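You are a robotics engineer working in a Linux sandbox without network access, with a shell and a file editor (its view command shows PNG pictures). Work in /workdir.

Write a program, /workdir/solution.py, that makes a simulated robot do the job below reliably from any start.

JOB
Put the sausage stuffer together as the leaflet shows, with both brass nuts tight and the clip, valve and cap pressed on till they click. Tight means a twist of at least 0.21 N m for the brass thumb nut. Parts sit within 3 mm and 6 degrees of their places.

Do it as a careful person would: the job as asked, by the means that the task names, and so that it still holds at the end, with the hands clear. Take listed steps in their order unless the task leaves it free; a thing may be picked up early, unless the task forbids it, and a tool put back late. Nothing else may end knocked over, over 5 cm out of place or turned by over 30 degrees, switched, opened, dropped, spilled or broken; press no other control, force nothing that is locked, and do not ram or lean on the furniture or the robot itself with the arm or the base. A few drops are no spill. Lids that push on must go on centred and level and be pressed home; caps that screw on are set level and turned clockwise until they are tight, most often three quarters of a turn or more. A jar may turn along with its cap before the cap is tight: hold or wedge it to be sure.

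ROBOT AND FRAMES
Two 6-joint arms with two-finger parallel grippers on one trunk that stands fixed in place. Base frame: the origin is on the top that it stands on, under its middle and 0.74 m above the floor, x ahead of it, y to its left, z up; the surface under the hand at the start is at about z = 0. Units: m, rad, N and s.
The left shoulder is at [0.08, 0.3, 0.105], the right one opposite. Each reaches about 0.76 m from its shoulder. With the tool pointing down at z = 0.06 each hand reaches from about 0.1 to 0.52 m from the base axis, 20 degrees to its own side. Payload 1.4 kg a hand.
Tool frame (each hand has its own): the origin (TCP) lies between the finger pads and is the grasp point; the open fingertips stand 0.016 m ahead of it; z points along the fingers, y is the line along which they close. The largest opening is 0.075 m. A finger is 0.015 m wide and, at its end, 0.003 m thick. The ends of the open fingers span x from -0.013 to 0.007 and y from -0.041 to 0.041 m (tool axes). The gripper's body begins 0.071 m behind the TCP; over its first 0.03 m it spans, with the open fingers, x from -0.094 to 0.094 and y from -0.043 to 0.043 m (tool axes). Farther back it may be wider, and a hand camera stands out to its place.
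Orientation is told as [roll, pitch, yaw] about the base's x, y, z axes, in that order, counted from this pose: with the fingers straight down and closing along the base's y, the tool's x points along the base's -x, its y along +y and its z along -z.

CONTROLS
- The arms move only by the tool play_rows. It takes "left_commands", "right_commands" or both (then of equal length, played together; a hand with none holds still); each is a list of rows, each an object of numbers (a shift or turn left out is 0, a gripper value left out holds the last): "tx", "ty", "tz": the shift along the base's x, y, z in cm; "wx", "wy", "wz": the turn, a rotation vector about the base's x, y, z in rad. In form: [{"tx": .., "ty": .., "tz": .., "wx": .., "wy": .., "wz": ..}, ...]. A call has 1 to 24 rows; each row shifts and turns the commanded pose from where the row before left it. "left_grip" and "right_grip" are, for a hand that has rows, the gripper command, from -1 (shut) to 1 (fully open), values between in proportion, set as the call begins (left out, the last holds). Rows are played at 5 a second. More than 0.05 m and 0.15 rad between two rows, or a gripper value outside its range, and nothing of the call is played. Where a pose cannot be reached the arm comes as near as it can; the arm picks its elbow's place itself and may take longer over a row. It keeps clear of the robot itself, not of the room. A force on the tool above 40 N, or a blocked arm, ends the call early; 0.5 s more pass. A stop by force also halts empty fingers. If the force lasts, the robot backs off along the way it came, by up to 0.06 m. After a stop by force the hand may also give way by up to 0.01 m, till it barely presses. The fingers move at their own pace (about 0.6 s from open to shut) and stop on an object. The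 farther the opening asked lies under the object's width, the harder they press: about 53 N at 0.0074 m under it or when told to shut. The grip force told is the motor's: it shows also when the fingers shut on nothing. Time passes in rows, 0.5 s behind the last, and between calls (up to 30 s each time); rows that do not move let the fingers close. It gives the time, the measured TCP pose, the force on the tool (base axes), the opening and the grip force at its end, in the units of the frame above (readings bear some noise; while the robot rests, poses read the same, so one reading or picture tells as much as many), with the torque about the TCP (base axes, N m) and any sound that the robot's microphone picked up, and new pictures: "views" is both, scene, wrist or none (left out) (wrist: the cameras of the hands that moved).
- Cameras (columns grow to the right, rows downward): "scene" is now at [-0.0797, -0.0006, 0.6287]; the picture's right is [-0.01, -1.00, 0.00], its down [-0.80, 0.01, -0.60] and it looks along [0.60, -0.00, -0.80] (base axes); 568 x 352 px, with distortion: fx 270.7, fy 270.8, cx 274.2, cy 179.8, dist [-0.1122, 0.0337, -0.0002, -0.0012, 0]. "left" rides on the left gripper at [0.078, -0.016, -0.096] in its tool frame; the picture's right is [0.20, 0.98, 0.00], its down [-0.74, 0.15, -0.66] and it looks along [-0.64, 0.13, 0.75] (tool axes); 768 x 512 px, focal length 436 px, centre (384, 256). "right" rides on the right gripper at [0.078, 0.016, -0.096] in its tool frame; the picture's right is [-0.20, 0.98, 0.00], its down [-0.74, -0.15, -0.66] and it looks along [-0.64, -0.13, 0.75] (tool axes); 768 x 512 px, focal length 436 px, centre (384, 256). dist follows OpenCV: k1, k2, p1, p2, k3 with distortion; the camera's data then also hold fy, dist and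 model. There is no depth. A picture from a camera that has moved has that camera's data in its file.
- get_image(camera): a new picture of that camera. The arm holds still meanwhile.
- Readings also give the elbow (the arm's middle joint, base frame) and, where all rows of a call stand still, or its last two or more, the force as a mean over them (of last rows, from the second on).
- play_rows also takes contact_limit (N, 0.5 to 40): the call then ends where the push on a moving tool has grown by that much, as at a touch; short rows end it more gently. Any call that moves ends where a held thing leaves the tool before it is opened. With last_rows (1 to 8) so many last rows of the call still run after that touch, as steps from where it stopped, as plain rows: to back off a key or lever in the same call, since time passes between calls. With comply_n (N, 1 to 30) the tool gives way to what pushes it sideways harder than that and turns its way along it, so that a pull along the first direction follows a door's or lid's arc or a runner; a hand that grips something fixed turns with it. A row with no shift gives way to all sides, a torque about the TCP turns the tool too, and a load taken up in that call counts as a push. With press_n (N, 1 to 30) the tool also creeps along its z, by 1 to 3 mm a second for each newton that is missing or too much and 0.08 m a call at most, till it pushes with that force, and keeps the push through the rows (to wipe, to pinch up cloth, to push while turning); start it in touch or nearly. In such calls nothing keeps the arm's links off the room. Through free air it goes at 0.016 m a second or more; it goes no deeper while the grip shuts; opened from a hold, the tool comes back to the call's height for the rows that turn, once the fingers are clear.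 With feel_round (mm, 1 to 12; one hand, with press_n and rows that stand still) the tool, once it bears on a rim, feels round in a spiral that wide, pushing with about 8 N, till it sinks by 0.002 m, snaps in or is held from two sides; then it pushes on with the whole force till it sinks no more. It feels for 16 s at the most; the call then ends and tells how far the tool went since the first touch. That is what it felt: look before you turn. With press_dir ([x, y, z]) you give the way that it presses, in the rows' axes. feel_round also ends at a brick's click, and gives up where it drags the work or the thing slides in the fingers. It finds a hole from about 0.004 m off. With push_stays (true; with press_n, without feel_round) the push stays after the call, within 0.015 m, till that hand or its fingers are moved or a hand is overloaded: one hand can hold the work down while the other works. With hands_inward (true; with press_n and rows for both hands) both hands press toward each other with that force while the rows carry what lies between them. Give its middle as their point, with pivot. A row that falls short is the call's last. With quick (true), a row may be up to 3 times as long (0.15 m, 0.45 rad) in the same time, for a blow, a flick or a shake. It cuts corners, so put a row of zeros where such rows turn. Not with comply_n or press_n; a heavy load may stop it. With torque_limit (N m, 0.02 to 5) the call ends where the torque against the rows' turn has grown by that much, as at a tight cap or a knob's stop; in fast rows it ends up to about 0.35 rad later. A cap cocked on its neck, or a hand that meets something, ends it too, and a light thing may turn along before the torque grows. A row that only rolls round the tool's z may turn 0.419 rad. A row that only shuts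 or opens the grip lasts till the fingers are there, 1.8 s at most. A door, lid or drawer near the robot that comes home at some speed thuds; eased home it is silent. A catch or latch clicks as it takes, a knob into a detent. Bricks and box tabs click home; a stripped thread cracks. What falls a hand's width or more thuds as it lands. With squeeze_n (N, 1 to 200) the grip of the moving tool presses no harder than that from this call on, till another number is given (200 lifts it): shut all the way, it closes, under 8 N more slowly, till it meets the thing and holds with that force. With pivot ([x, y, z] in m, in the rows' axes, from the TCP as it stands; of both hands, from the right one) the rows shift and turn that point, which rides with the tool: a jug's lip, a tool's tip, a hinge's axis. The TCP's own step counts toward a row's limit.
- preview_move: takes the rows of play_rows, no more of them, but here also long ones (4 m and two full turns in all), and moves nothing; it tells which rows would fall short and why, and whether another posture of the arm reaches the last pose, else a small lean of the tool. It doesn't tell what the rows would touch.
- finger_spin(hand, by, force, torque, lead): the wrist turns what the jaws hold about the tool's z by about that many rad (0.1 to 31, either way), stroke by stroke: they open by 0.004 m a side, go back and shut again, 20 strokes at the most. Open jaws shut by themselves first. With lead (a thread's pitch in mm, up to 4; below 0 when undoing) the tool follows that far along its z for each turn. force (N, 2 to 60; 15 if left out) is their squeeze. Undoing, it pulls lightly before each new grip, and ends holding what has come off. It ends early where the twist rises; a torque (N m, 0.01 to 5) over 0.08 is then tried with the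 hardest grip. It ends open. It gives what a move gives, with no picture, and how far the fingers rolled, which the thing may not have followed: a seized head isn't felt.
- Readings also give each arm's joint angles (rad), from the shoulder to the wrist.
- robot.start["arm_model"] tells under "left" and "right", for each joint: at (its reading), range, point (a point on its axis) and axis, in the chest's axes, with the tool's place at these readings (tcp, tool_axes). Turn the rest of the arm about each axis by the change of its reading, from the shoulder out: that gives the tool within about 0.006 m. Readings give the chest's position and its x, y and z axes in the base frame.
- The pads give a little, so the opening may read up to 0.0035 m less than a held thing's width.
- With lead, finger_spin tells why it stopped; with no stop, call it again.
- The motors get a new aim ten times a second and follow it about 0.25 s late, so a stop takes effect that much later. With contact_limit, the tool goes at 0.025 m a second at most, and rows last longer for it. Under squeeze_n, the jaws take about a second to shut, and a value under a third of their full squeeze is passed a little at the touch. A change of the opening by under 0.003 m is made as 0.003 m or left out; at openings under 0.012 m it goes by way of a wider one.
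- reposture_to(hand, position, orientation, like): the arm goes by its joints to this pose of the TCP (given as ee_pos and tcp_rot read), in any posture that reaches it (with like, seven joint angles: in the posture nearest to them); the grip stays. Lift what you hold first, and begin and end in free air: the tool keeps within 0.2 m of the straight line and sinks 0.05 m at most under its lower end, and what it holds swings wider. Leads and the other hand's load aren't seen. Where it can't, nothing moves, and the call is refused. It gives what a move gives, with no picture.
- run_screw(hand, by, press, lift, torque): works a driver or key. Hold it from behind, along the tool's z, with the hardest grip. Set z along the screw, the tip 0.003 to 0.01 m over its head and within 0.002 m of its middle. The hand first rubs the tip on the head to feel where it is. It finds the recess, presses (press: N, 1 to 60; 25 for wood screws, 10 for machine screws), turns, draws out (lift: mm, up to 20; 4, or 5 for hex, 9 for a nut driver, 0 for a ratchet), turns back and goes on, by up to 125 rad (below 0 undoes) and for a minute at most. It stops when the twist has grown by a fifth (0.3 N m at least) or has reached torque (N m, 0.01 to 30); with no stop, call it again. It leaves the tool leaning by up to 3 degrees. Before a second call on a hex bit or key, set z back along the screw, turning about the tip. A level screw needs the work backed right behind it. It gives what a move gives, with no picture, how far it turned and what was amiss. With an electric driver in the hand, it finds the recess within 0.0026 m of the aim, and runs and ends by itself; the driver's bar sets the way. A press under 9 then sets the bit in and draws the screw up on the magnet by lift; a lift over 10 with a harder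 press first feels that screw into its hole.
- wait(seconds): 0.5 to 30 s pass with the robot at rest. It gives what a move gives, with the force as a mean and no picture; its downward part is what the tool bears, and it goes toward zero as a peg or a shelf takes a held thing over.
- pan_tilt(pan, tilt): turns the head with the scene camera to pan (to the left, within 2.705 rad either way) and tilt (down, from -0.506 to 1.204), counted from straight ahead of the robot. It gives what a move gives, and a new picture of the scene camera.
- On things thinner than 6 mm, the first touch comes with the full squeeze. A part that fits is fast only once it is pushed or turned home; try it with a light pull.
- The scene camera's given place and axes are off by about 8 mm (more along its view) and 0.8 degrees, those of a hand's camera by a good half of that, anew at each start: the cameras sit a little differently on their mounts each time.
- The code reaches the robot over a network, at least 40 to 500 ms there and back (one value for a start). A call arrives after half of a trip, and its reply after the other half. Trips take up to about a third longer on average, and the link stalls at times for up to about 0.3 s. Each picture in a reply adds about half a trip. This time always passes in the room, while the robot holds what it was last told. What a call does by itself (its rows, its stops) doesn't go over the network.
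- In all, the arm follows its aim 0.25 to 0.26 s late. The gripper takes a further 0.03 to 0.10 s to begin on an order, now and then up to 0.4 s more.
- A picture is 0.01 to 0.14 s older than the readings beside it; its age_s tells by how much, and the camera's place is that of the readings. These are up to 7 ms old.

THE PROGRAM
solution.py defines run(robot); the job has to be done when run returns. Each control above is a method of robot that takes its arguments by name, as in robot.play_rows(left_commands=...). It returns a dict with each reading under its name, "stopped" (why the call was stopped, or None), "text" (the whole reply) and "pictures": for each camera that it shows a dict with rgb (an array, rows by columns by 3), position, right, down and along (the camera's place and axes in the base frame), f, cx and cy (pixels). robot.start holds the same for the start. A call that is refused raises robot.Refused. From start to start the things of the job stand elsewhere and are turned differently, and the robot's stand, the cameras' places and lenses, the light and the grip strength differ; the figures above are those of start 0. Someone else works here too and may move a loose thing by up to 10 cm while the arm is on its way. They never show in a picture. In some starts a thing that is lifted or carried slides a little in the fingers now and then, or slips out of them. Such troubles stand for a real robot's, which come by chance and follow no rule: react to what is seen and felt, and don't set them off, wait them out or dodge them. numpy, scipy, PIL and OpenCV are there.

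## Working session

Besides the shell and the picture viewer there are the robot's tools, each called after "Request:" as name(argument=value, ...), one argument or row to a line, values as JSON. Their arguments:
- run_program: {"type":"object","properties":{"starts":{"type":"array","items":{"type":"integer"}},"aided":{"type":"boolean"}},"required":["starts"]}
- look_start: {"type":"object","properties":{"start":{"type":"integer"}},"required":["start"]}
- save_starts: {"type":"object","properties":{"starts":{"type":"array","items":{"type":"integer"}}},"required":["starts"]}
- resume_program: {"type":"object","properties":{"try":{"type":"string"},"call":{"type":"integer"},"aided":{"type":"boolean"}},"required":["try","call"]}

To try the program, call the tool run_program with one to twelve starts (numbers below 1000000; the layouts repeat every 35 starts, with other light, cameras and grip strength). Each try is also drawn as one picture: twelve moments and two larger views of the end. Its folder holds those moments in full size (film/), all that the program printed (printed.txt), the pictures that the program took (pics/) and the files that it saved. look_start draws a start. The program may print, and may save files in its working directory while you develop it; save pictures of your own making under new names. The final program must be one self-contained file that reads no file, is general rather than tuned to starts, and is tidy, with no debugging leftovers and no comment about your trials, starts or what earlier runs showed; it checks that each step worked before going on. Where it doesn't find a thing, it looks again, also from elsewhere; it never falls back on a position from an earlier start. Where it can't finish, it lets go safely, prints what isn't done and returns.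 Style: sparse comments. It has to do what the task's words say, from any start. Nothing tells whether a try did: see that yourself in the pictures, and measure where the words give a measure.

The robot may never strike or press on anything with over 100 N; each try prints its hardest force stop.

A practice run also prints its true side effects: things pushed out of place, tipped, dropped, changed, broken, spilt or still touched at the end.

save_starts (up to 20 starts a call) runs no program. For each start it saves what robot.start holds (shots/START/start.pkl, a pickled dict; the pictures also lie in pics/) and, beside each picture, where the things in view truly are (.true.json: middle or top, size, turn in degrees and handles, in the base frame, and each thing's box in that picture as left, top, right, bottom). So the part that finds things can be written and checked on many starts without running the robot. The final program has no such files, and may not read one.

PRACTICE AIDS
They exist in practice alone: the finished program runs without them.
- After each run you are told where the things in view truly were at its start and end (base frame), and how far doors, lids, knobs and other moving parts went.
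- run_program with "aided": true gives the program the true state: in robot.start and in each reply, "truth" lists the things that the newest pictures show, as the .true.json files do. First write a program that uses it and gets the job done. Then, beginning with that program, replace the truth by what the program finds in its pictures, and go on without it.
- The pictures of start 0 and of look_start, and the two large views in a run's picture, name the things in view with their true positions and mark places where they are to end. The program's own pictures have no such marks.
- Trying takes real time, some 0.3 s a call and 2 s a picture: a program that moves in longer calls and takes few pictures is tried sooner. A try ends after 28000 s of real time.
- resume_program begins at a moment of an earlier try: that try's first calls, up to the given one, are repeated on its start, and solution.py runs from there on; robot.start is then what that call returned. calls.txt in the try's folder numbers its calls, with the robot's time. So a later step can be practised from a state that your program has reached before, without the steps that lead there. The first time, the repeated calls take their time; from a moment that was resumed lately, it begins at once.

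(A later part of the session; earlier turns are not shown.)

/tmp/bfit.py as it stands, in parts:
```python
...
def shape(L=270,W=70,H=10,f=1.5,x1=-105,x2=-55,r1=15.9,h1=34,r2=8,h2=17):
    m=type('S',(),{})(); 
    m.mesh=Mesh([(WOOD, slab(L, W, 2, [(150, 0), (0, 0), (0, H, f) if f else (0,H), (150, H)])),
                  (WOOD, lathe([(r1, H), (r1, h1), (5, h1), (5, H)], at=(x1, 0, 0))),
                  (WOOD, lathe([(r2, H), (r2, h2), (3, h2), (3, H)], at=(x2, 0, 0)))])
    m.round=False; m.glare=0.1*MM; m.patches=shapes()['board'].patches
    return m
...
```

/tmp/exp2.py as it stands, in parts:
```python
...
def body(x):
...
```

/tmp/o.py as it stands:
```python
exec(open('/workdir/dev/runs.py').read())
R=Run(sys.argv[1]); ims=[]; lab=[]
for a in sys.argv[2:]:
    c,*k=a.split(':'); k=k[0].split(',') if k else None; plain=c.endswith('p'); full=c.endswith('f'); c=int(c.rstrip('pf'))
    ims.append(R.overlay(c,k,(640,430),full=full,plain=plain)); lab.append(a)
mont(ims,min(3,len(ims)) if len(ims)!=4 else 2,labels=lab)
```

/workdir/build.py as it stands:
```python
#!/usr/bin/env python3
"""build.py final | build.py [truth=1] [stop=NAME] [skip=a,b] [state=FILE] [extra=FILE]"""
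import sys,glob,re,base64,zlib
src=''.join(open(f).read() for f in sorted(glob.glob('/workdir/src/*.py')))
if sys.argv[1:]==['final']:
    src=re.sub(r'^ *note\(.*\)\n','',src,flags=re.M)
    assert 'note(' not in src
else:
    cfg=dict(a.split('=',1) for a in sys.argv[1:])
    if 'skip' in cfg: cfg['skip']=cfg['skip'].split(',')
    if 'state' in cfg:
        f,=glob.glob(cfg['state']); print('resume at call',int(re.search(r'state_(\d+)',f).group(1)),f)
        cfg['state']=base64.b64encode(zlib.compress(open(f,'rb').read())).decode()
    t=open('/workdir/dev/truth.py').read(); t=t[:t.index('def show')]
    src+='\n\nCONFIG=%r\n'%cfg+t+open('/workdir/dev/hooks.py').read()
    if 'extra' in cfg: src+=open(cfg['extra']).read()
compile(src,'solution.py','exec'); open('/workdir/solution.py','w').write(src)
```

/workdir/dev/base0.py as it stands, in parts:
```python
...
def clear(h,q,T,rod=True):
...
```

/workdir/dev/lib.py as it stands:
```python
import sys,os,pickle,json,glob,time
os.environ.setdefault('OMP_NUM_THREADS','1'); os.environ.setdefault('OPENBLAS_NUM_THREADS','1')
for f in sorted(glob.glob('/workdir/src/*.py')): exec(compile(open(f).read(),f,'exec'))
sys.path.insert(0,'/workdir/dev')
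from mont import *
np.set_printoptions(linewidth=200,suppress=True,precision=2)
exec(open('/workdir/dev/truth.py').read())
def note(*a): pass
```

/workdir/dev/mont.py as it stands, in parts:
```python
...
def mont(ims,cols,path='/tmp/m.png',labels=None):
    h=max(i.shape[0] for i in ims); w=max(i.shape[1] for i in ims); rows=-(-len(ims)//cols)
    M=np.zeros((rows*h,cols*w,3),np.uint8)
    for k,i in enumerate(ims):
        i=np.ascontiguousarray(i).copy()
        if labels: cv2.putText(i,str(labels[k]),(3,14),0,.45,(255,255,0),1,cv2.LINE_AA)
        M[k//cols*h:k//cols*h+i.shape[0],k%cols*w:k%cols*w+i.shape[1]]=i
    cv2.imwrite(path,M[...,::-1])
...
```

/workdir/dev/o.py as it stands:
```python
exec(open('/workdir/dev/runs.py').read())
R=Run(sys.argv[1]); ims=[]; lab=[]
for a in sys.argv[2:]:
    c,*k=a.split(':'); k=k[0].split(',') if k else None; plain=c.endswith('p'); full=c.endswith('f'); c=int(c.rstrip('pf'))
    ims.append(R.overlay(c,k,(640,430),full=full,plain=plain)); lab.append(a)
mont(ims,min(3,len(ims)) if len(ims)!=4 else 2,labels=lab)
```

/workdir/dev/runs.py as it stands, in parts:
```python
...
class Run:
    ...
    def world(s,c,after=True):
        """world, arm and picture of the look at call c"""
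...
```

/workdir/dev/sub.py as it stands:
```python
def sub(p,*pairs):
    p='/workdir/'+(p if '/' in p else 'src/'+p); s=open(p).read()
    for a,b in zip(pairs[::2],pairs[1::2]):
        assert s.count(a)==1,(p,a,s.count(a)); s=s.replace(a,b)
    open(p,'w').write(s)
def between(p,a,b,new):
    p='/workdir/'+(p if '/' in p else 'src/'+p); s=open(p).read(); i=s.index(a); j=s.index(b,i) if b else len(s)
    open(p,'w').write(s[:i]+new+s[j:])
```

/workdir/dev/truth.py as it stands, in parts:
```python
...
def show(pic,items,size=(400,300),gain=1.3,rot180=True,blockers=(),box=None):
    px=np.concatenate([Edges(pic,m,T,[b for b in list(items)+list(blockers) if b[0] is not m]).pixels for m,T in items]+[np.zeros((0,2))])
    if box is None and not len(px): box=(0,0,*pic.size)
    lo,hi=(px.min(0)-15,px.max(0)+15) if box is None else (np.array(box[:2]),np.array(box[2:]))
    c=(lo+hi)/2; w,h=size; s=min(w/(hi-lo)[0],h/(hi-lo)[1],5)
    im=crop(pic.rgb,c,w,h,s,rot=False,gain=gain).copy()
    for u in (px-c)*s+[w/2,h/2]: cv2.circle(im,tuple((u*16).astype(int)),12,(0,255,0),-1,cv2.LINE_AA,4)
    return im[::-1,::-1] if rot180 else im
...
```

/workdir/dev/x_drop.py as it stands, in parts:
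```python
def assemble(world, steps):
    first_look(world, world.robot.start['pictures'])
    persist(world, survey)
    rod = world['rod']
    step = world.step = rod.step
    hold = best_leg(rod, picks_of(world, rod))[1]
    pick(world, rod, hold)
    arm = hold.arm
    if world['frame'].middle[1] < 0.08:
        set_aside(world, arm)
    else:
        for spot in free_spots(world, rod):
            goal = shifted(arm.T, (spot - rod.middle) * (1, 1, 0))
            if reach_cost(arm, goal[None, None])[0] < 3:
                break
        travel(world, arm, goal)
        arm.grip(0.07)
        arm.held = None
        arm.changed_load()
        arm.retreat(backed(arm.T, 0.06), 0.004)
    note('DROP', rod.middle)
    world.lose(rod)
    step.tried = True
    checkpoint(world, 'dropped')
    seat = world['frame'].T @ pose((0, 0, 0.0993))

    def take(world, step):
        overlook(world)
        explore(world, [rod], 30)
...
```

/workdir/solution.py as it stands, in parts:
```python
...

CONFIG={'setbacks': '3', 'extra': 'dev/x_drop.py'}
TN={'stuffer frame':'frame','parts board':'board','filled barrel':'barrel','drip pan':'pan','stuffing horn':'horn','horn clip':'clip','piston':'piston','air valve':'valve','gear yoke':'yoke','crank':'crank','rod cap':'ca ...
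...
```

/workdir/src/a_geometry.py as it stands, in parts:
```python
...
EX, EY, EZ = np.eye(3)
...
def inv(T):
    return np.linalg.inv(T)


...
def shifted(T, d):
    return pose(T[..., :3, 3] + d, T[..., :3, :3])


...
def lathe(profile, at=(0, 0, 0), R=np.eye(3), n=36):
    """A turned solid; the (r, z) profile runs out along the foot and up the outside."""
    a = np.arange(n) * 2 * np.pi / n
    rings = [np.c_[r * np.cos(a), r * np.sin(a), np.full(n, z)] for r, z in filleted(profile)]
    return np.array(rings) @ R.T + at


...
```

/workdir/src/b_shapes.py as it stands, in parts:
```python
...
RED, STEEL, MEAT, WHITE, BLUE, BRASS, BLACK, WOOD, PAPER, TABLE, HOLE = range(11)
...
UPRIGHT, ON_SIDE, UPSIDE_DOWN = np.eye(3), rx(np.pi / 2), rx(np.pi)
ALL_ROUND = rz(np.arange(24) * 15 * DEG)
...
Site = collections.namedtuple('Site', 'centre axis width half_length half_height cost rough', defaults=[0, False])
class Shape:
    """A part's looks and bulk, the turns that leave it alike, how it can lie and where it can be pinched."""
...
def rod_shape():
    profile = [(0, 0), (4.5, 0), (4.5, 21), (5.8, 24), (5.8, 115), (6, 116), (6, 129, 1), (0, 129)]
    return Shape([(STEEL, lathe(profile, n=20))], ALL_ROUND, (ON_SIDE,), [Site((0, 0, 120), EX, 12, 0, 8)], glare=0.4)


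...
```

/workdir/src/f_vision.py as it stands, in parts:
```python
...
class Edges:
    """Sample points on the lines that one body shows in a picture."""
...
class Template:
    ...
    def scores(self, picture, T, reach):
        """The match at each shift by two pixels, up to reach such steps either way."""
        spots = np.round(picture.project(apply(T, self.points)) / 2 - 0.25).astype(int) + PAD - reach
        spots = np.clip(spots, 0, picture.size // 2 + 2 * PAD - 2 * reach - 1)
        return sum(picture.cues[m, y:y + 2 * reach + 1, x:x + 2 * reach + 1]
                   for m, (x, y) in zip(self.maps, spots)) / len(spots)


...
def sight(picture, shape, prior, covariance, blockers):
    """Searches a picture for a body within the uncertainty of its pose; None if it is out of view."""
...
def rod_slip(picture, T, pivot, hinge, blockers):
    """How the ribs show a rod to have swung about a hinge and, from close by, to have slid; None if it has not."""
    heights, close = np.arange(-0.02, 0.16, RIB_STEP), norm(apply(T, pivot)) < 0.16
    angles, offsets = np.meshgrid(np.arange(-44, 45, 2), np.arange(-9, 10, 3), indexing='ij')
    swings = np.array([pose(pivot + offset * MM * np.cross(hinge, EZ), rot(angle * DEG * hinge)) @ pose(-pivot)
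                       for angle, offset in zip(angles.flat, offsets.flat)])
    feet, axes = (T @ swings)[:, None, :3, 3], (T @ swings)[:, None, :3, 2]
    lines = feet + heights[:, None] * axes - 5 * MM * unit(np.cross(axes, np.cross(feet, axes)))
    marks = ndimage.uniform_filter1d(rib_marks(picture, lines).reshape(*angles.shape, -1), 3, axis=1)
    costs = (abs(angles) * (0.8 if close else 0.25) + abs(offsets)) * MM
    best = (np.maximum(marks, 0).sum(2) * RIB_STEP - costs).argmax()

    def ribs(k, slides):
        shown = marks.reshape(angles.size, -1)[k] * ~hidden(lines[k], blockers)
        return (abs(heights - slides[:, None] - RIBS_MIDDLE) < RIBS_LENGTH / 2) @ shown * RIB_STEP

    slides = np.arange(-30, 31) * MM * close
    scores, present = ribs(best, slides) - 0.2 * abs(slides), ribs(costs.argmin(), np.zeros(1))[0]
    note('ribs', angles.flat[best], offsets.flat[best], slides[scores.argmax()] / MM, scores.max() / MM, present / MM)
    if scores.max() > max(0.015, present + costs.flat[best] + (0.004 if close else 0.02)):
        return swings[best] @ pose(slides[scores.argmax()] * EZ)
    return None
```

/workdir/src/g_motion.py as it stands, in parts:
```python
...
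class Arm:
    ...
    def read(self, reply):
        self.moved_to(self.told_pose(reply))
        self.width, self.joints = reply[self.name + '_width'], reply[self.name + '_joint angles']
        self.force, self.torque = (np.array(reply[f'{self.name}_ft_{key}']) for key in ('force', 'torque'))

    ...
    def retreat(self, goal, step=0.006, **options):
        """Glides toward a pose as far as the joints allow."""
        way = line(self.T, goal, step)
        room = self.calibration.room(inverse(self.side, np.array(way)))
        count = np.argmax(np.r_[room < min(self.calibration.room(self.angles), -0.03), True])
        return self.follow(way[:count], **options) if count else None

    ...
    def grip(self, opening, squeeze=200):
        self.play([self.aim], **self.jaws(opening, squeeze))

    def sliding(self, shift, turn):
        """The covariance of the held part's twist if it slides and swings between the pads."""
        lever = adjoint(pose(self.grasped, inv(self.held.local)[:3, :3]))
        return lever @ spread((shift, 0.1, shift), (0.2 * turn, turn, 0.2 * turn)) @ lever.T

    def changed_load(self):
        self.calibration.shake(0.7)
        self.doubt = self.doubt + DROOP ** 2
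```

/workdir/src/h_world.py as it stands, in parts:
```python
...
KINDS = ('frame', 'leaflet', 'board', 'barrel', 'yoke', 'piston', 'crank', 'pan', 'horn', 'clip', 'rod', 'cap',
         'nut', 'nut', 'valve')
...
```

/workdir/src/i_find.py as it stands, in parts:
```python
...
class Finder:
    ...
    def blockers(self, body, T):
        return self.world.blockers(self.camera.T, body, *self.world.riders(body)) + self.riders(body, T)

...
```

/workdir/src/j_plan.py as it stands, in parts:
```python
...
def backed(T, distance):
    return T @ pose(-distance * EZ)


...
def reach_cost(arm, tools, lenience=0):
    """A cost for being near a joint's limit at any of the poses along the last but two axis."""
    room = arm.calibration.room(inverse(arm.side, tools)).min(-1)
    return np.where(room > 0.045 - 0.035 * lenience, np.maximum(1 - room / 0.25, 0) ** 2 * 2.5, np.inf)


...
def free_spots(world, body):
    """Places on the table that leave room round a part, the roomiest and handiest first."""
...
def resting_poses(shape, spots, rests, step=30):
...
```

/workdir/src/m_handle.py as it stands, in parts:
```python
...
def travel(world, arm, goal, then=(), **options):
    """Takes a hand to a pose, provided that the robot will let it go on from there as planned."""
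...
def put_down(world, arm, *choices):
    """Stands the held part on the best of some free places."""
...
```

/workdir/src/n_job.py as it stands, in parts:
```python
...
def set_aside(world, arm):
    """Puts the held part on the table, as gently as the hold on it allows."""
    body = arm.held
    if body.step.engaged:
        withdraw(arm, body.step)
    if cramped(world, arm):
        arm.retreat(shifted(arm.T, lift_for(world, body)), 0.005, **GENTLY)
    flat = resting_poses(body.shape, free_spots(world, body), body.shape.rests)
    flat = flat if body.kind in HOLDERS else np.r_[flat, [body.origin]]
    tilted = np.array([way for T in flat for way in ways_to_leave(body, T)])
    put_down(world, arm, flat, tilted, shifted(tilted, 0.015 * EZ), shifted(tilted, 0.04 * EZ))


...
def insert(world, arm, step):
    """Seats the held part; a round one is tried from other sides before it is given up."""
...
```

Request:
run_program(
  starts=[12,13,14,16],
)

```text
start 12: the program ran to its end; ended at 271 s after 129 calls; force stops 0; side effects: none; picture: runs/041_start12/film.png
truly, at the start (base frame, m): stuffer frame middle [0.345, 0.057, 0.086], turned -89.0 degrees; drip pan middle [0.388, 0.44, 0.007], turned -89.0 degrees; filled barrel middle [0.425, 0.221, 0.048], turned -92.0 degrees; stuffing horn middle [0.271, 0.289, 0.012], turned -89.0 degrees; piston middle [0.481, 0.39, 0.018], turned -8.0 degrees; gear yoke middle [0.286, -0.17, 0.023], turned -19.0 degrees; toothed rod middle [0.444, -0.099, 0.075], turned -83.0 degrees; crank middle [0.207, -0.305, 0.01], turned 164.0 degrees; horn clip middle [0.315, 0.374, 0.009], turned 25.0 degrees; air valve middle [0.377, -0.269, 0.007], turned -173.0 degrees; brass thumb nut middle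 [0.322, -0.311, 0.009], turned 77.0 degrees; brass thumb nut middle [0.451, -0.192, 0.019], turned -19.0 degrees; rod cap middle [0.491, -0.253, 0.021], turned 58.0 degrees; parts board middle [0.457, -0.203, 0.017], turned -83.0 degrees; drying arm middle [0.398, -0.497, 0.019], turned -90.0 degrees; drying arm middle [0.438, -0.497, 0.019], turned -90.0 degrees
truly, at the end (base frame, m): stuffer frame middle [0.345, 0.057, 0.086], turned -89.0 degrees; drip pan middle [0.388, 0.44, 0.007], turned -89.0 degrees; filled barrel middle [0.425, 0.221, 0.048], turned -92.0 degrees; stuffing horn middle [0.271, 0.289, 0.012], turned -89.0 degrees; piston middle [0.481, 0.39, 0.018], turned -8.0 degrees; gear yoke middle [0.286, -0.17, 0.023], turned -19.0 degrees; toothed rod middle [0.077, 0.026, 0.006], turned 28.0 degrees; crank middle [0.207, -0.305, 0.01], turned 164.0 degrees; horn clip middle [0.315, 0.374, 0.009], turned 25.0 degrees; air valve middle [0.377, -0.269, 0.007], turned -173.0 degrees; brass thumb nut middle [0.322, -0.311, 0.009], turned 77.0 degrees; brass thumb nut middle [0.451, -0.192, 0.019], turned -19.0 degrees; rod cap middle [0.491, -0.253, 0.021], turned 58.0 degrees; drying arm middle [0.278, -0.497, 0.019], turned -90.0 degrees; drying arm middle [0.318, -0.497, 0.019], turned -90.0 degrees; drying arm middle [0.358, -0.497, 0.019], turned -90.0 degrees
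survey 213s 14 views
Not done, as the rod is not where it was: drip pan, barrel, horn, clip, piston, valve, yoke, first nut, second nut, rod, cap, crank
calls 129 robot 270s real 320s cpu 90s MB 292

start 13: the program ran to its end; ended at 342 s after 161 calls; force stops 0; side effects: st rack is still touched; picture: runs/041_start13/film.png
truly, at the start (base frame, m): stuffer frame middle [0.357, 0.164, 0.086], turned -95.0 degrees; drip pan middle [0.407, 0.453, 0.007], turned 114.0 degrees; filled barrel middle [0.587, 0.46, 0.048], turned 31.0 degrees; stuffing horn middle [0.242, 0.327, 0.012], turned -92.0 degrees; piston middle [0.159, 0.23, 0.018], turned 103.0 degrees; gear yoke middle [0.274, -0.094, 0.023], turned -81.0 degrees; toothed rod middle [0.446, -0.045, 0.075], turned -92.0 degrees; crank middle [0.613, -0.182, 0.01], turned 64.0 degrees; horn clip middle [0.299, 0.393, 0.009], turned -14.0 degrees; air valve middle [0.356, -0.113, 0.007], turned 82.0 degrees; brass thumb nut middle [0.376, -0.025, 0.009], turned -23.0 degrees; brass thumb nut middle [0.474, -0.248, 0.019], turned -91.0 degrees; rod cap middle [0.336, -0.227, 0.011], turned -140.0 degrees; drying arm middle [0.398, -0.397, 0.019], turned -90.0 degrees; drying arm middle [0.438, -0.397, 0.019], turned -90.0 degrees; drying arm middle [0.358, -0.397, 0.019], turned -90.0 degrees
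truly, at the end (base frame, m): stuffer frame middle [0.357, 0.164, 0.086], turned -95.0 degrees; drip pan middle [0.407, 0.453, 0.007], turned 114.0 degrees; filled barrel middle [0.587, 0.46, 0.048], turned 31.0 degrees; stuffing horn middle [0.242, 0.327, 0.012], turned -92.0 degrees; piston middle [0.159, 0.23, 0.018], turned 103.0 degrees; gear yoke middle [0.274, -0.094, 0.023], turned -81.0 degrees; toothed rod middle [0.402, 0.161, 0.267], turned -46.0 degrees; crank middle [0.613, -0.182, 0.01], turned 64.0 degrees; horn clip middle [0.299, 0.393, 0.009], turned -14.0 degrees; air valve middle [0.356, -0.113, 0.007], turned 82.0 degrees; brass thumb nut middle [0.376, -0.025, 0.009], turned -23.0 degrees; brass thumb nut middle [0.474, -0.248, 0.019], turned -91.0 degrees; rod cap middle [0.336, -0.227, 0.011], turned -140.0 degrees; leaflet middle [0.63, 0.129, 0.133], turned -89.0 degrees; drying arm middle [0.278, -0.397, 0.019], turned -90.0 degrees; drying arm middle [0.318, -0.397, 0.019], turned -90.0 degrees
survey 241s 14 views
rod [0.13 0.   0.06] at 296.5
held [0.39 0.16 0.26] [ 0.01 -0.01  1.  ]
calls 161 robot 341s real 375s cpu 98s MB 557

start 14: the program ran to its end; ended at 309 s after 151 calls; force stops 0; side effects: none; picture: runs/041_start14/film.png
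truly, at the start (base frame, m): stuffer frame middle [0.364, -0.063, 0.086], turned 92.0 degrees; drip pan middle [0.176, -0.096, 0.007], turned 58.0 degrees; filled barrel middle [0.294, 0.126, 0.048], turned 86.0 degrees; stuffing horn middle [0.242, 0.236, 0.012], turned -54.0 degrees; piston middle [0.45, 0.211, 0.018], turned -73.0 degrees; gear yoke middle [0.215, -0.255, 0.023], turned 10.0 degrees; toothed rod middle [0.438, -0.22, 0.075], turned -90.0 degrees; horn clip middle [0.361, 0.292, 0.009], turned 51.0 degrees; air valve middle [0.241, -0.343, 0.007], turned -156.0 degrees; brass thumb nut middle [0.343, -0.348, 0.009], turned -92.0 degrees; brass thumb nut middle [0.526, -0.319, 0.009], turned 150.0 degrees; rod cap middle [0.402, 0.08, 0.011], turned -151.0 degrees; parts board middle [0.438, -0.325, 0.017], turned -90.0 degrees; broccoli rabe bundle middle [0.393, 0.455, 0.026], turned 50.0 degrees; broccoli rabe bundle middle [0.323, 0.455, 0.026], turned -20.0 degrees; serving board middle [0.323, 0.525, 0.006], turned -90.0 degrees
truly, at the end (base frame, m): stuffer frame middle [0.364, -0.063, 0.086], turned 92.0 degrees; drip pan middle [0.176, -0.096, 0.007], turned 58.0 degrees; filled barrel middle [0.294, 0.126, 0.048], turned 86.0 degrees; stuffing horn middle [0.242, 0.236, 0.012], turned -54.0 degrees; piston middle [0.45, 0.211, 0.018], turned -73.0 degrees; gear yoke middle [0.215, -0.255, 0.023], turned 10.0 degrees; toothed rod middle [0.156, 0.071, 0.006], turned -150.0 degrees; crank middle [0.233, -0.446, 0.01], turned 160.0 degrees; horn clip middle [0.361, 0.292, 0.009], turned 51.0 degrees; air valve middle [0.241, -0.343, 0.007], turned -156.0 degrees; brass thumb nut middle [0.343, -0.348, 0.009], turned -92.0 degrees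; brass thumb nut middle [0.526, -0.319, 0.009], turned 150.0 degrees; rod cap middle [0.402, 0.08, 0.011], turned -151.0 degrees; broccoli rabe bundle middle [0.253, 0.455, 0.026], turned -90.0 degrees; broccoli rabe bundle middle [0.323, 0.455, 0.026], turned -20.0 degrees; broccoli rabe bundle middle [0.393, 0.455, 0.026], turned 50.0 degrees
survey 252s 17 views
Not done, as the rod is not where it was: drip pan, barrel, horn, clip, piston, valve, yoke, first nut, second nut, rod, cap, crank
calls 151 robot 309s real 346s cpu 87s MB 299

start 16: the program ran to its end; ended at 355 s after 180 calls; force stops 0; side effects: st rack is still touched; picture: runs/041_start16/film.png
truly, at the start (base frame, m): stuffer frame middle [0.409, 0.252, 0.086], turned -95.0 degrees; drip pan middle [0.225, 0.29, 0.007], turned -31.0 degrees; filled barrel middle [0.338, 0.427, 0.048], turned 114.0 degrees; stuffing horn middle [0.195, 0.436, 0.012], turned -95.0 degrees; piston middle [0.467, 0.586, 0.018], turned -139.0 degrees; gear yoke middle [0.17, 0.088, 0.023], turned 180.0 degrees; toothed rod middle [0.45, 0.101, 0.075], turned -93.0 degrees; crank middle [0.189, -0.053, 0.01], turned 4.0 degrees; horn clip middle [0.143, 0.525, 0.009], turned 157.0 degrees; air valve middle [0.35, 0.046, 0.007], turned -157.0 degrees; brass thumb nut middle [0.553, -0.066, 0.009], turned -174.0 degrees; brass thumb nut middle [0.302, 0.119, 0.009], turned -21.0 degrees; rod cap middle [0.291, 0.061, 0.011], turned -151.0 degrees; drying arm middle [0.398, -0.297, 0.019], turned -90.0 degrees; drying arm middle [0.438, -0.297, 0.019], turned -90.0 degrees; drying arm middle [0.358, -0.297, 0.019], turned -90.0 degrees
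truly, at the end (base frame, m): stuffer frame middle [0.409, 0.252, 0.086], turned -95.0 degrees; drip pan middle [0.225, 0.29, 0.007], turned -31.0 degrees; filled barrel middle [0.338, 0.427, 0.048], turned 114.0 degrees; gear yoke middle [0.17, 0.088, 0.023], turned 180.0 degrees; toothed rod middle [0.455, 0.247, 0.262], turned -88.0 degrees; crank middle [0.189, -0.053, 0.01], turned 4.0 degrees; horn clip middle [0.143, 0.525, 0.009], turned 157.0 degrees; air valve middle [0.35, 0.046, 0.007], turned -157.0 degrees; brass thumb nut middle [0.553, -0.066, 0.009], turned -174.0 degrees; brass thumb nut middle [0.302, 0.119, 0.009], turned -21.0 degrees; rod cap middle [0.291, 0.061, 0.011], turned -151.0 degrees; leaflet middle [0.642, 0.25, 0.133], turned -90.0 degrees; parts board middle [0.446, -0.004, 0.017], turned -93.0 degrees; rack beam middle [0.378, -0.423, 0.013], turned -90.0 degrees; drying arm middle [0.318, -0.297, 0.019], turned -90.0 degrees; drying arm middle [0.278, -0.297, 0.019], turned -90.0 degrees
survey 256s 17 views
rod [ 0.3  -0.11  0.06] at 315.9
held [0.45 0.25 0.26] [0.02 0.   1.  ]
calls 180 robot 355s real 401s cpu 110s MB 538
```

```bash
cd /workdir && for s in 12 14; do tail -22 runs/041_start$s/log.txt | grep -v "cand " | cut -c1-160; echo; done; python3 dev/o.py 41.12 $(grep "MISSED rod" runs/041_start12/log.txt | tail -1 | cut -d' ' -f1 | tr -d '#')f  $(grep "saw rod" runs/041_start12/log.txt | tail -1 | cut -d' ' -f1 | tr -d '#')f
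```

```text
#80 179s inspect piston left
#81 179s       saw piston sup 0.77 col 0.84 len 1297 sur 0.7  [0.3 -0.2 0.0 | 0.0 0.0 -0.6]
#85 186s inspect barrel left
#86 186s       saw barrel sup 0.54 col 0.70 len 2061 sur 20.4  [-0.2 0.3 -0.1 | -0.0 0.1 0.6]
#94 202s inspect yoke right
#95 202s       saw yoke sup 0.89 col 0.78 len 1684 sur 2.2  [0.3 -0.1 0.0 | 0.0 -0.0 0.1]
#99 213s inspect crank right
#100 213s       saw crank sup 0.55 col 0.58 len 1001 sur 3.2  [-0.2 0.2 -0.0 | 0.1 0.0 0.4]
#106 222s       saw rod sup 0.62 col 0.36 len 289 sur 3.9  [-0.1 -0.2 -0.2 | 0.2 0.3 -0.0]
#106 222s pick rod [0.9 0.1 -0.3 | -0.1 -0.4 0.1] opening 32.00
#108 225s       saw rod sup 0.61 col 0.41 len 439 sur 0.3  [-0.2 -0.3 -0.0 | 0.0 0.0 -0.0]
#108 225s pick rod [1.2 0.3 -0.4 | -0.1 -0.4 0.1] opening 32.00
#110 229s at grasp [-0.05  0.82  0.17]
#111 230s width 11.00 12
#113 233s ribs -4 0 -11.00 76.12 62.56
#113 233s RIBS [-6.2 6.2 -11.0 | 2.8 2.8 -0.0]
#113 233s       saw rod sup 0.56 col 0.40 len 422 sur 5.6  [-5.4 8.3 1.1 | 3.6 2.2 -1.7]
#120 249s ribs 4 0 7.00 82.28 -1.89
#120 249s RIBS [6.2 -5.9 7.0 | -2.8 -2.9 0.1]
#120 249s       saw rod sup 0.60 col 0.82 len 407 sur 3.3  [4.0 -5.4 -1.6 | -2.1 -1.5 -1.4]
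#122 256s put down [ 0.34  0.12 -0.49]
#125 261s       MISSED rod sup 0.05 col 0.01 len 372 sur 3.2  

#100 209s inspect piston left
#101 209s       saw piston sup 0.81 col 0.71 len 1087 sur 2.0  [-0.0 0.2 -0.2 | -0.0 -0.0 0.2]
#106 226s inspect piston left
#107 226s       saw piston sup 0.82 col 0.69 len 1324 sur 2.0  [0.2 0.1 -0.0 | 0.0 0.1 0.3]
#111 239s inspect horn left
#112 239s       saw horn sup 0.88 col 0.66 len 676 sur 0.8  [0.3 0.1 0.0 | -0.0 0.0 0.0]
#120 252s inspect crank right
#121 252s       saw crank sup 0.66 col 0.71 len 1003 sur 2.2  [-0.1 0.3 -0.0 | 0.1 0.0 0.0]
#127 260s       saw rod sup 0.67 col 0.36 len 302 sur 2.3  [0.2 -0.2 -0.1 | 0.1 0.1 0.0]
#127 260s pick rod [0.6 -0.2 -0.2 | -0.0 -0.1 0.0] opening 32.00
#129 263s       saw rod sup 0.71 col 0.25 len 427 sur 1.1  [0.1 -0.7 -0.1 | 0.0 0.0 0.0]
#129 263s pick rod [1.3 -0.1 -0.5 | -0.0 -0.2 0.0] opening 32.00
#131 267s at grasp [ 0.57 -0.06 -0.36]
#132 268s width 10.70 12
#134 270s ribs -4 0 -8.00 86.14 73.33
#134 270s RIBS [-4.3 7.5 -8.0 | 3.5 2.0 -0.0]
#134 270s       saw rod sup 0.50 col 0.33 len 420 sur 3.8  [-2.4 9.3 0.9 | 4.0 1.0 -2.1]
#141 288s ribs 4 0 6.00 93.90 19.97
#141 288s RIBS [4.6 -7.3 6.0 | -3.4 -2.1 0.1]
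#141 288s       saw rod sup 0.57 col 0.78 len 459 sur 3.6  [1.1 -5.7 -1.3 | -2.0 -0.2 -2.6]
#143 294s put down [ 0.02 -0.53 -2.64]
#146 299s       MISSED rod sup 0.28 col 0.71 len 392 sur 0.7  
```

View /tmp/m.png

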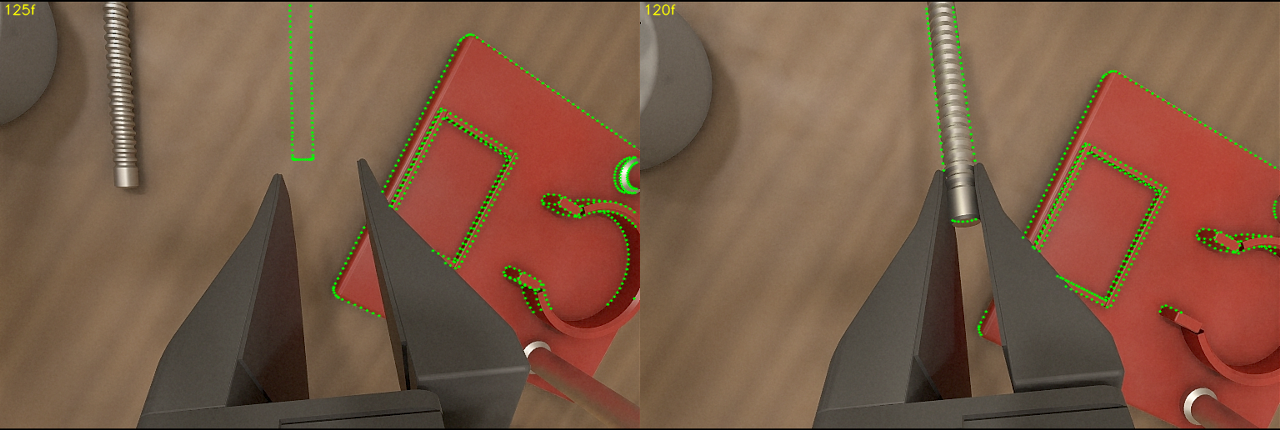

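```bash
cd /workdir && cat > /tmp/v.py <<'E'
exec(open('/workdir/dev/runs.py').read())
ims=[];lab=[]
for n,c in (('41.12',113),('41.14',134)):
    R=Run(n)
    for after in (False,True):
        w,arm,pic=R.world(c,after); V=inv(arm.camera.T); b=w['rod']
        if not after: px=Edges(pic,b.shape.mesh,V@b.T,[]).pixels; box=(*(px.min(0)-40),*(px.max(0)+40))
        ims.append(show(pic,[(b.shape.mesh,V@b.T)],(400,600),1.3,False,w.blockers(arm.camera.T),box)); lab.append('%s %s'%(n,after))
mont(ims,4,labels=lab)
E
python3 /tmp/v.py; grep -h "ribs \|RIBS" runs/041_start1[36]/log.txt runs/037_start12/log.txt runs/039*/log.txt runs/040*/log.txt| cut -c1-100
```

```text
#120 264s ribs -2 6 6.00 92.79 79.47
#120 264s RIBS [9.7 2.6 5.9 | 0.5 -1.9 0.0]
#155 329s ribs -4 0 -2.00 63.85 57.21
#161 341s ribs 0 0 -3.00 55.14 53.80
#133 279s ribs -4 0 -6.00 73.00 62.80
#133 279s RIBS [7.4 4.3 -6.0 | 2.0 -3.5 -0.0]
#174 343s ribs 0 0 -2.00 50.44 49.55
#180 355s ribs -4 0 -1.00 51.32 48.13
#1264 2397s ribs 0 6 -3.00 55.05 50.31
#1271 2411s ribs 0 0 -3.00 53.10 51.90
#1277 2420s ribs 0 0 -2.00 51.91 51.00
#1278 2420s ribs 0 0 -0.00 65.63 65.63
#1281 2425s ribs 0 0 -2.00 54.23 53.60
#1282 2425s ribs 0 0 -0.00 62.71 62.71
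#1284 2429s ribs 0 0 -2.00 56.03 55.46
#1285 2429s ribs 2 0 -0.00 66.22 64.31
#1288 2434s ribs 0 0 -2.00 54.40 53.84
#1289 2434s ribs 0 0 -0.00 63.83 63.83
#1292 2439s ribs 0 0 -2.00 55.18 54.69
#1293 2439s ribs 0 0 -0.00 64.08 64.08
#1296 2445s ribs 0 0 -2.00 55.72 55.24
#1297 2445s ribs 2 0 -0.00 61.45 60.96
#1299 2449s ribs 0 0 -1.00 55.15 55.02
#1300 2449s ribs 0 0 -0.00 63.72 63.72
#1302 2454s ribs 0 0 0.00 54.33 54.33
#1303 2454s ribs 0 0 -0.00 67.09 67.09
#1306 2465s ribs 0 0 -1.00 15.22 14.92
#1307 2465s ribs 0 0 -0.00 10.11 10.11
#119 244s ribs -2 0 -10.00 72.94 67.30
#119 244s RIBS [-3.1 3.1 -10.0 | 1.4 1.4 0.0]
#124 266s ribs -4 0 0.00 86.67 81.71
#143 279s ribs -2 0 0.00 91.46 85.83
#143 279s RIBS [-1.1 4.0 -0.0 | 1.9 0.5 -0.0]
#165 353s ribs -4 0 0.00 92.33 84.97
#165 353s RIBS [-0.0 8.4 0.0 | 4.0 0.0 0.0]
#135 284s ribs -2 9 -13.00 79.74 62.45
#135 284s RIBS [-9.5 9.5 -13.2 | 1.4 1.4 0.0]
#109 227s ribs -4 0 9.00 78.76 72.51
#114 235s ribs -2 9 8.00 93.20 71.10
#114 235s RIBS [12.6 3.4 7.8 | 0.5 -1.9 0.0]
#178 340s ribs -4 0 -3.00 90.55 84.05
#183 350s ribs -2 9 -5.00 93.24 74.69
#183 350s RIBS [3.4 12.8 -5.2 | 1.9 -0.5 -0.0]
```

View /tmp/m.png

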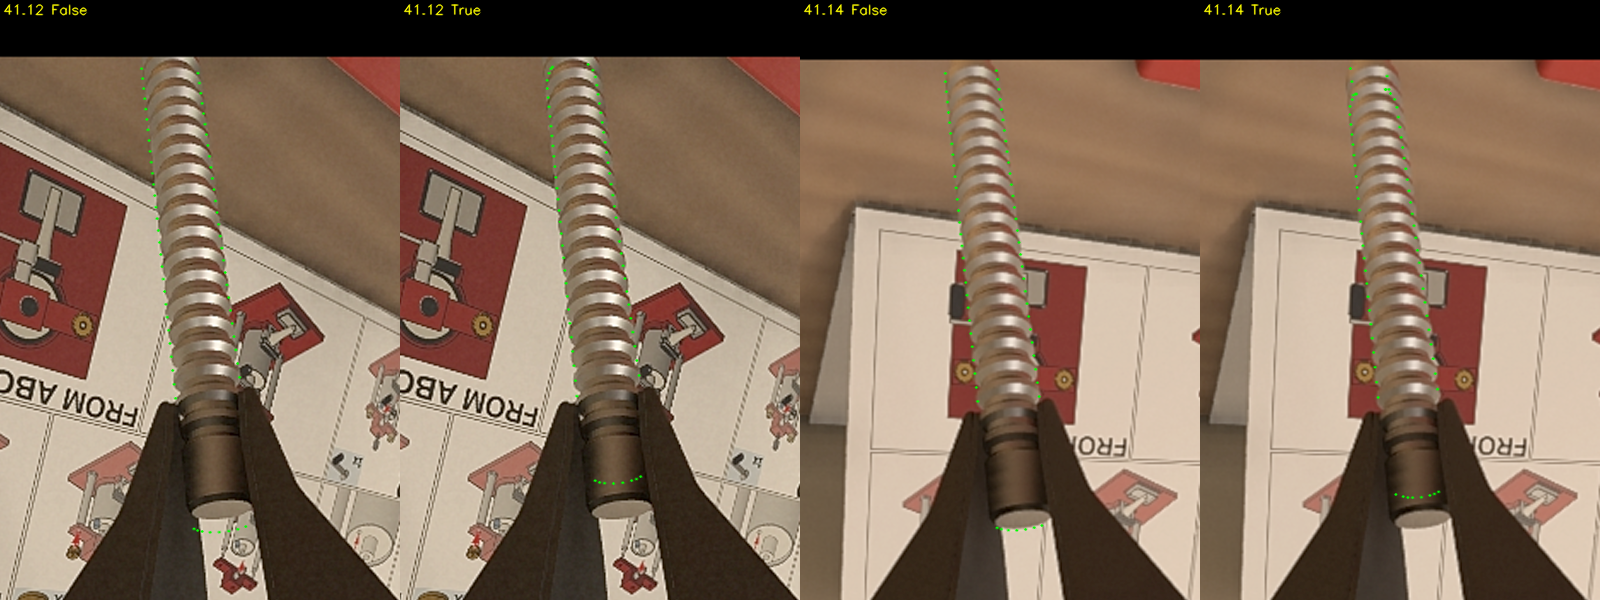

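```bash
cd /workdir && cat > /tmp/v.py <<'E'
exec(open('/workdir/dev/runs.py').read())
out=[]
def note(*a):
    if a and a[0]=='ribs': out.append(a[1:])
ims=[];lab=[]
for n in ('36.12','37.12','40.12','40.13','40.14','41.12','41.13','41.14','41.16'):
    R=Run(n)
    for c in sorted(R.looks):
        st=R.looks[c][3]
        if not any(a[8]==KINDS.index('rod') for a in st['arms']): continue
        w,arm,pic=R.world(c,False); rod=w['rod']; h=w.arms[w.arms[1].held is rod]; out.clear()
        slip=rod_slip(pic,inv(arm.camera.T)@rod.T,h.grasped,rod.local[1,:3],w.blockers(arm.camera.T,rod))
        s0=w.sight(pic,arm.camera,rod); s1=w.sight(pic,arm.camera,rod,slip,h.sliding(2,5)) if slip is not None else None
        a=out[0]
        print(n,c,'own' if h is arm else 'oth','ang %d off %d slide %.0f score %.0f present %.0f'%a,'| now',s0 and '%.2f m%.2f'%(s0.support,s0.merit),'| slip',s1 and '%.2f m%.2f'%(s1.support,s1.merit))
        if n=='36.12' and c in (1262,1269,1275,1276):
            V=inv(arm.camera.T); px=Edges(pic,rod.shape.mesh,V@rod.T,[]).pixels; box=(*(px.min(0)-60),*(px.max(0)+60))
            ims.append(show(pic,[(rod.shape.mesh,V@rod.T)],(400,600),1.3,False,w.blockers(arm.camera.T),box)); lab.append('%s %s'%(n,c))
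mont(ims,4,labels=lab)
E
python3 /tmp/v.py
```

```text
36.12 1262 own ang 0 off 0 slide -25 score 34 present 21 | now 0.37 m0.53 | slip 0.54 m0.69
36.12 1269 own ang 6 off 0 slide -22 score 35 present 7 | now 0.49 m0.72 | slip 0.55 m0.78
36.12 1275 own ang 4 off 0 slide -22 score 34 present 11 | now 0.45 m0.68 | slip 0.52 m0.75
36.12 1276 oth ang 10 off 0 slide -0 score 69 present -36 | now 0.32 m0.54 | slip 0.47 m0.69
36.12 1279 own ang 2 off 0 slide -20 score 33 present 15 | now 0.36 m0.59 | slip 0.45 m0.69
36.12 1280 oth ang 18 off 6 slide -0 score 67 present -47 | now 0.19 m0.42 | slip 0.47 m0.69
36.12 1282 own ang 4 off 0 slide -20 score 34 present 11 | now 0.41 m0.62 | slip 0.39 m0.61
36.12 1283 oth ang 20 off 6 slide -0 score 67 present -48 | now 0.17 m0.40 | slip 0.46 m0.68
36.12 1285 own ang 6 off 0 slide -21 score 35 present 3 | now 0.37 m0.59 | slip 0.48 m0.74
36.12 1286 oth ang 22 off 6 slide -0 score 66 present -56 | now 0.17 m0.39 | slip 0.46 m0.70
36.12 1289 own ang 0 off 0 slide -30 score -11 present -33 | now 0.33 m0.57 | slip None
36.12 1290 oth ang 0 off 0 slide -0 score -18 present -18 | now 0.24 m0.31 | slip None
36.12 1292 own ang 0 off 0 slide -30 score -10 present -25 | now 0.35 m0.60 | slip None
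36.12 1293 oth ang 0 off 0 slide -0 score -13 present -13 | now 0.31 m0.37 | slip None
36.12 1295 own ang 0 off 0 slide -29 score -6 present -19 | now 0.35 m0.60 | slip None
36.12 1296 oth ang 0 off 0 slide -0 score -13 present -13 | now 0.61 m0.63 | slip None
37.12 1264 own ang 0 off 6 slide -3 score 55 present 50 | now 0.52 m0.63 | slip None
37.12 1271 own ang 0 off 0 slide -3 score 53 present 52 | now 0.55 m0.71 | slip None
37.12 1277 own ang 0 off 0 slide -2 score 52 present 51 | now 0.56 m0.72 | slip None
37.12 1278 oth ang -2 off 0 slide -0 score 70 present 59 | now 0.54 m0.78 | slip None
37.12 1281 own ang 0 off 0 slide -2 score 54 present 54 | now 0.49 m0.66 | slip None
37.12 1282 oth ang 0 off 0 slide -0 score 65 present 65 | now 0.47 m0.69 | slip None
37.12 1284 own ang 0 off 0 slide -2 score 56 present 55 | now 0.53 m0.69 | slip None
37.12 1285 oth ang 2 off 0 slide -0 score 64 present 64 | now 0.49 m0.73 | slip None
37.12 1288 own ang 0 off 0 slide -2 score 54 present 54 | now 0.53 m0.69 | slip None
37.12 1289 oth ang 0 off 0 slide -0 score 68 present 68 | now 0.50 m0.74 | slip None
37.12 1292 own ang 0 off 0 slide -2 score 55 present 55 | now 0.51 m0.67 | slip None
37.12 1293 oth ang 0 off 0 slide -0 score 69 present 69 | now 0.46 m0.68 | slip None
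37.12 1296 own ang 0 off 0 slide -2 score 56 present 55 | now 0.51 m0.69 | slip None
37.12 1297 oth ang 0 off 0 slide -0 score 63 present 63 | now 0.45 m0.68 | slip None
37.12 1299 own ang 0 off 0 slide -1 score 55 present 55 | now 0.49 m0.66 | slip None
37.12 1300 oth ang 0 off 0 slide -0 score 67 present 67 | now 0.45 m0.66 | slip None
37.12 1302 own ang 0 off 0 slide 0 score 54 present 54 | now 0.53 m0.69 | slip None
37.12 1303 oth ang 0 off 0 slide -0 score 66 present 66 | now 0.42 m0.64 | slip None
37.12 1306 own ang 0 off 0 slide -1 score 15 present 15 | now 0.53 m0.61 | slip None
37.12 1307 oth ang 0 off 0 slide -0 score 10 present 10 | now 0.52 m0.70 | slip None
40.12 135 own ang -2 off 9 slide -13 score 80 present 62 | now 0.64 m0.75 | slip 0.60 m0.71
40.13 109 own ang -4 off 0 slide 9 score 79 present 73 | now 0.48 m0.56 | slip None
40.13 114 own ang -2 off 9 slide 8 score 93 present 71 | now 0.43 m0.61 | slip 0.39 m0.62
40.14 178 own ang -4 off 0 slide -3 score 91 present 84 | now 0.57 m0.67 | slip None
40.14 183 own ang -2 off 9 slide -5 score 93 present 75 | now 0.78 m1.00 | slip 0.73 m0.93
41.12 113 own ang -4 off 0 slide -11 score 76 present 63 | now 0.61 m0.73 | slip 0.53 m0.63
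41.12 120 own ang 4 off 0 slide 7 score 82 present -2 | now 0.55 m0.79 | slip 0.57 m0.82
41.13 120 own ang -2 off 6 slide 6 score 93 present 79 | now 0.60 m0.71 | slip 0.52 m0.60
41.13 155 own ang -4 off 0 slide -2 score 64 present 57 | now 0.54 m0.65 | slip None
41.13 161 own ang 0 off 0 slide -3 score 55 present 54 | now 0.59 m0.76 | slip None
41.14 134 own ang -4 off 0 slide -8 score 86 present 73 | now 0.65 m0.75 | slip 0.46 m0.54
41.14 141 own ang 4 off 0 slide 6 score 94 present 20 | now 0.53 m0.78 | slip 0.53 m0.77
41.16 133 own ang -4 off 0 slide -6 score 73 present 63 | now 0.61 m0.73 | slip 0.62 m0.76
41.16 174 own ang 0 off 0 slide -2 score 50 present 50 | now 0.58 m0.68 | slip None
41.16 180 own ang -4 off 0 slide -1 score 51 present 48 | now 0.63 m0.79 | slip None
```

View /tmp/m.png

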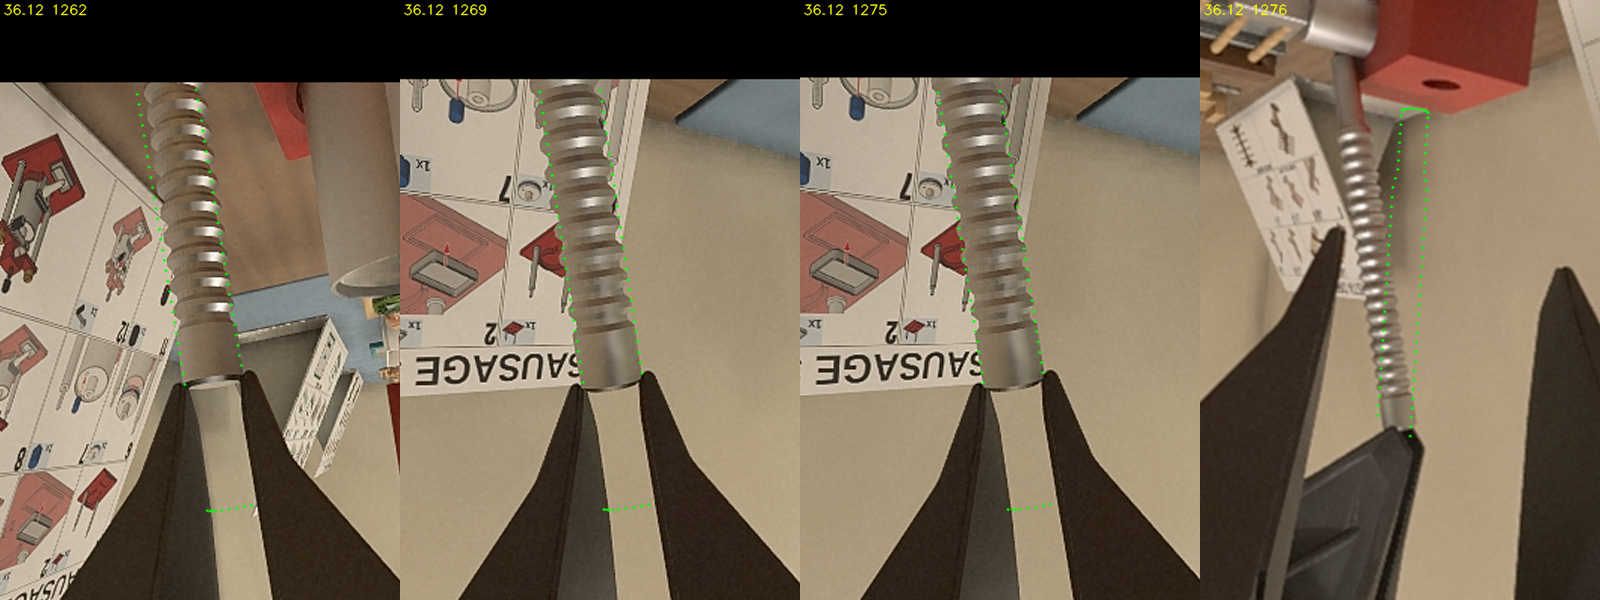

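```bash
cd /workdir && python3 - <<'E'
import sys; sys.path.insert(0,'dev')
from sub import *
sub('src/f_vision.py',"    if scores.max() > max(0.015, present + costs","    if scores.max() > max(0.015, present / 0.7, present + costs")
sub('src/b_shapes.py',"""    return Shape([(STEEL, lathe(profile, n=20))], ALL_ROUND, (ON_SIDE,), [Site((0, 0, 120), EX, 12, 0, 8)], glare=0.4)""",
"""    return Shape([(STEEL, lathe(profile, n=20))], ALL_ROUND, (ON_SIDE, UPRIGHT), [Site((0, 0, 120), EX, 12, 0, 8)],
                 glare=0.4)""")
sub('src/n_job.py',"""    put_down(world, arm, flat, tilted, shifted(tilted, 0.015 * EZ), shifted(tilted, 0.04 * EZ))""",
"""    steady = flat[flat[:, 2, 2] > 0.9] if body.kind == 'rod' else flat
    put_down(world, arm, steady, flat, tilted, shifted(tilted, 0.015 * EZ), shifted(tilted, 0.04 * EZ))""")
sub('dev/x_drop.py',"""        set_aside(world, arm)
    else:
        for spot in free_spots(world, rod):
            goal = shifted(arm.T, (spot - rod.middle) * (1, 1, 0))
            if reach_cost(arm, goal[None, None])[0] < 3:
                break
        travel(world, arm, goal)
        arm.grip(0.07)
        arm.held = None
        arm.changed_load()
        arm.retreat(backed(arm.T, 0.06), 0.004)
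""","""        try:
            put_down(world, arm, resting_poses(rod.shape, free_spots(world, rod), rod.shape.rests[:1]))
        except Missing:
            pass
    else:
        set_aside(world, arm)
        print('set aside', rod.middle)
""")
E
./build.py setbacks=4 extra=dev/x_drop.py; rm -rf runs/040*/pics
```

```text
(no output)
```

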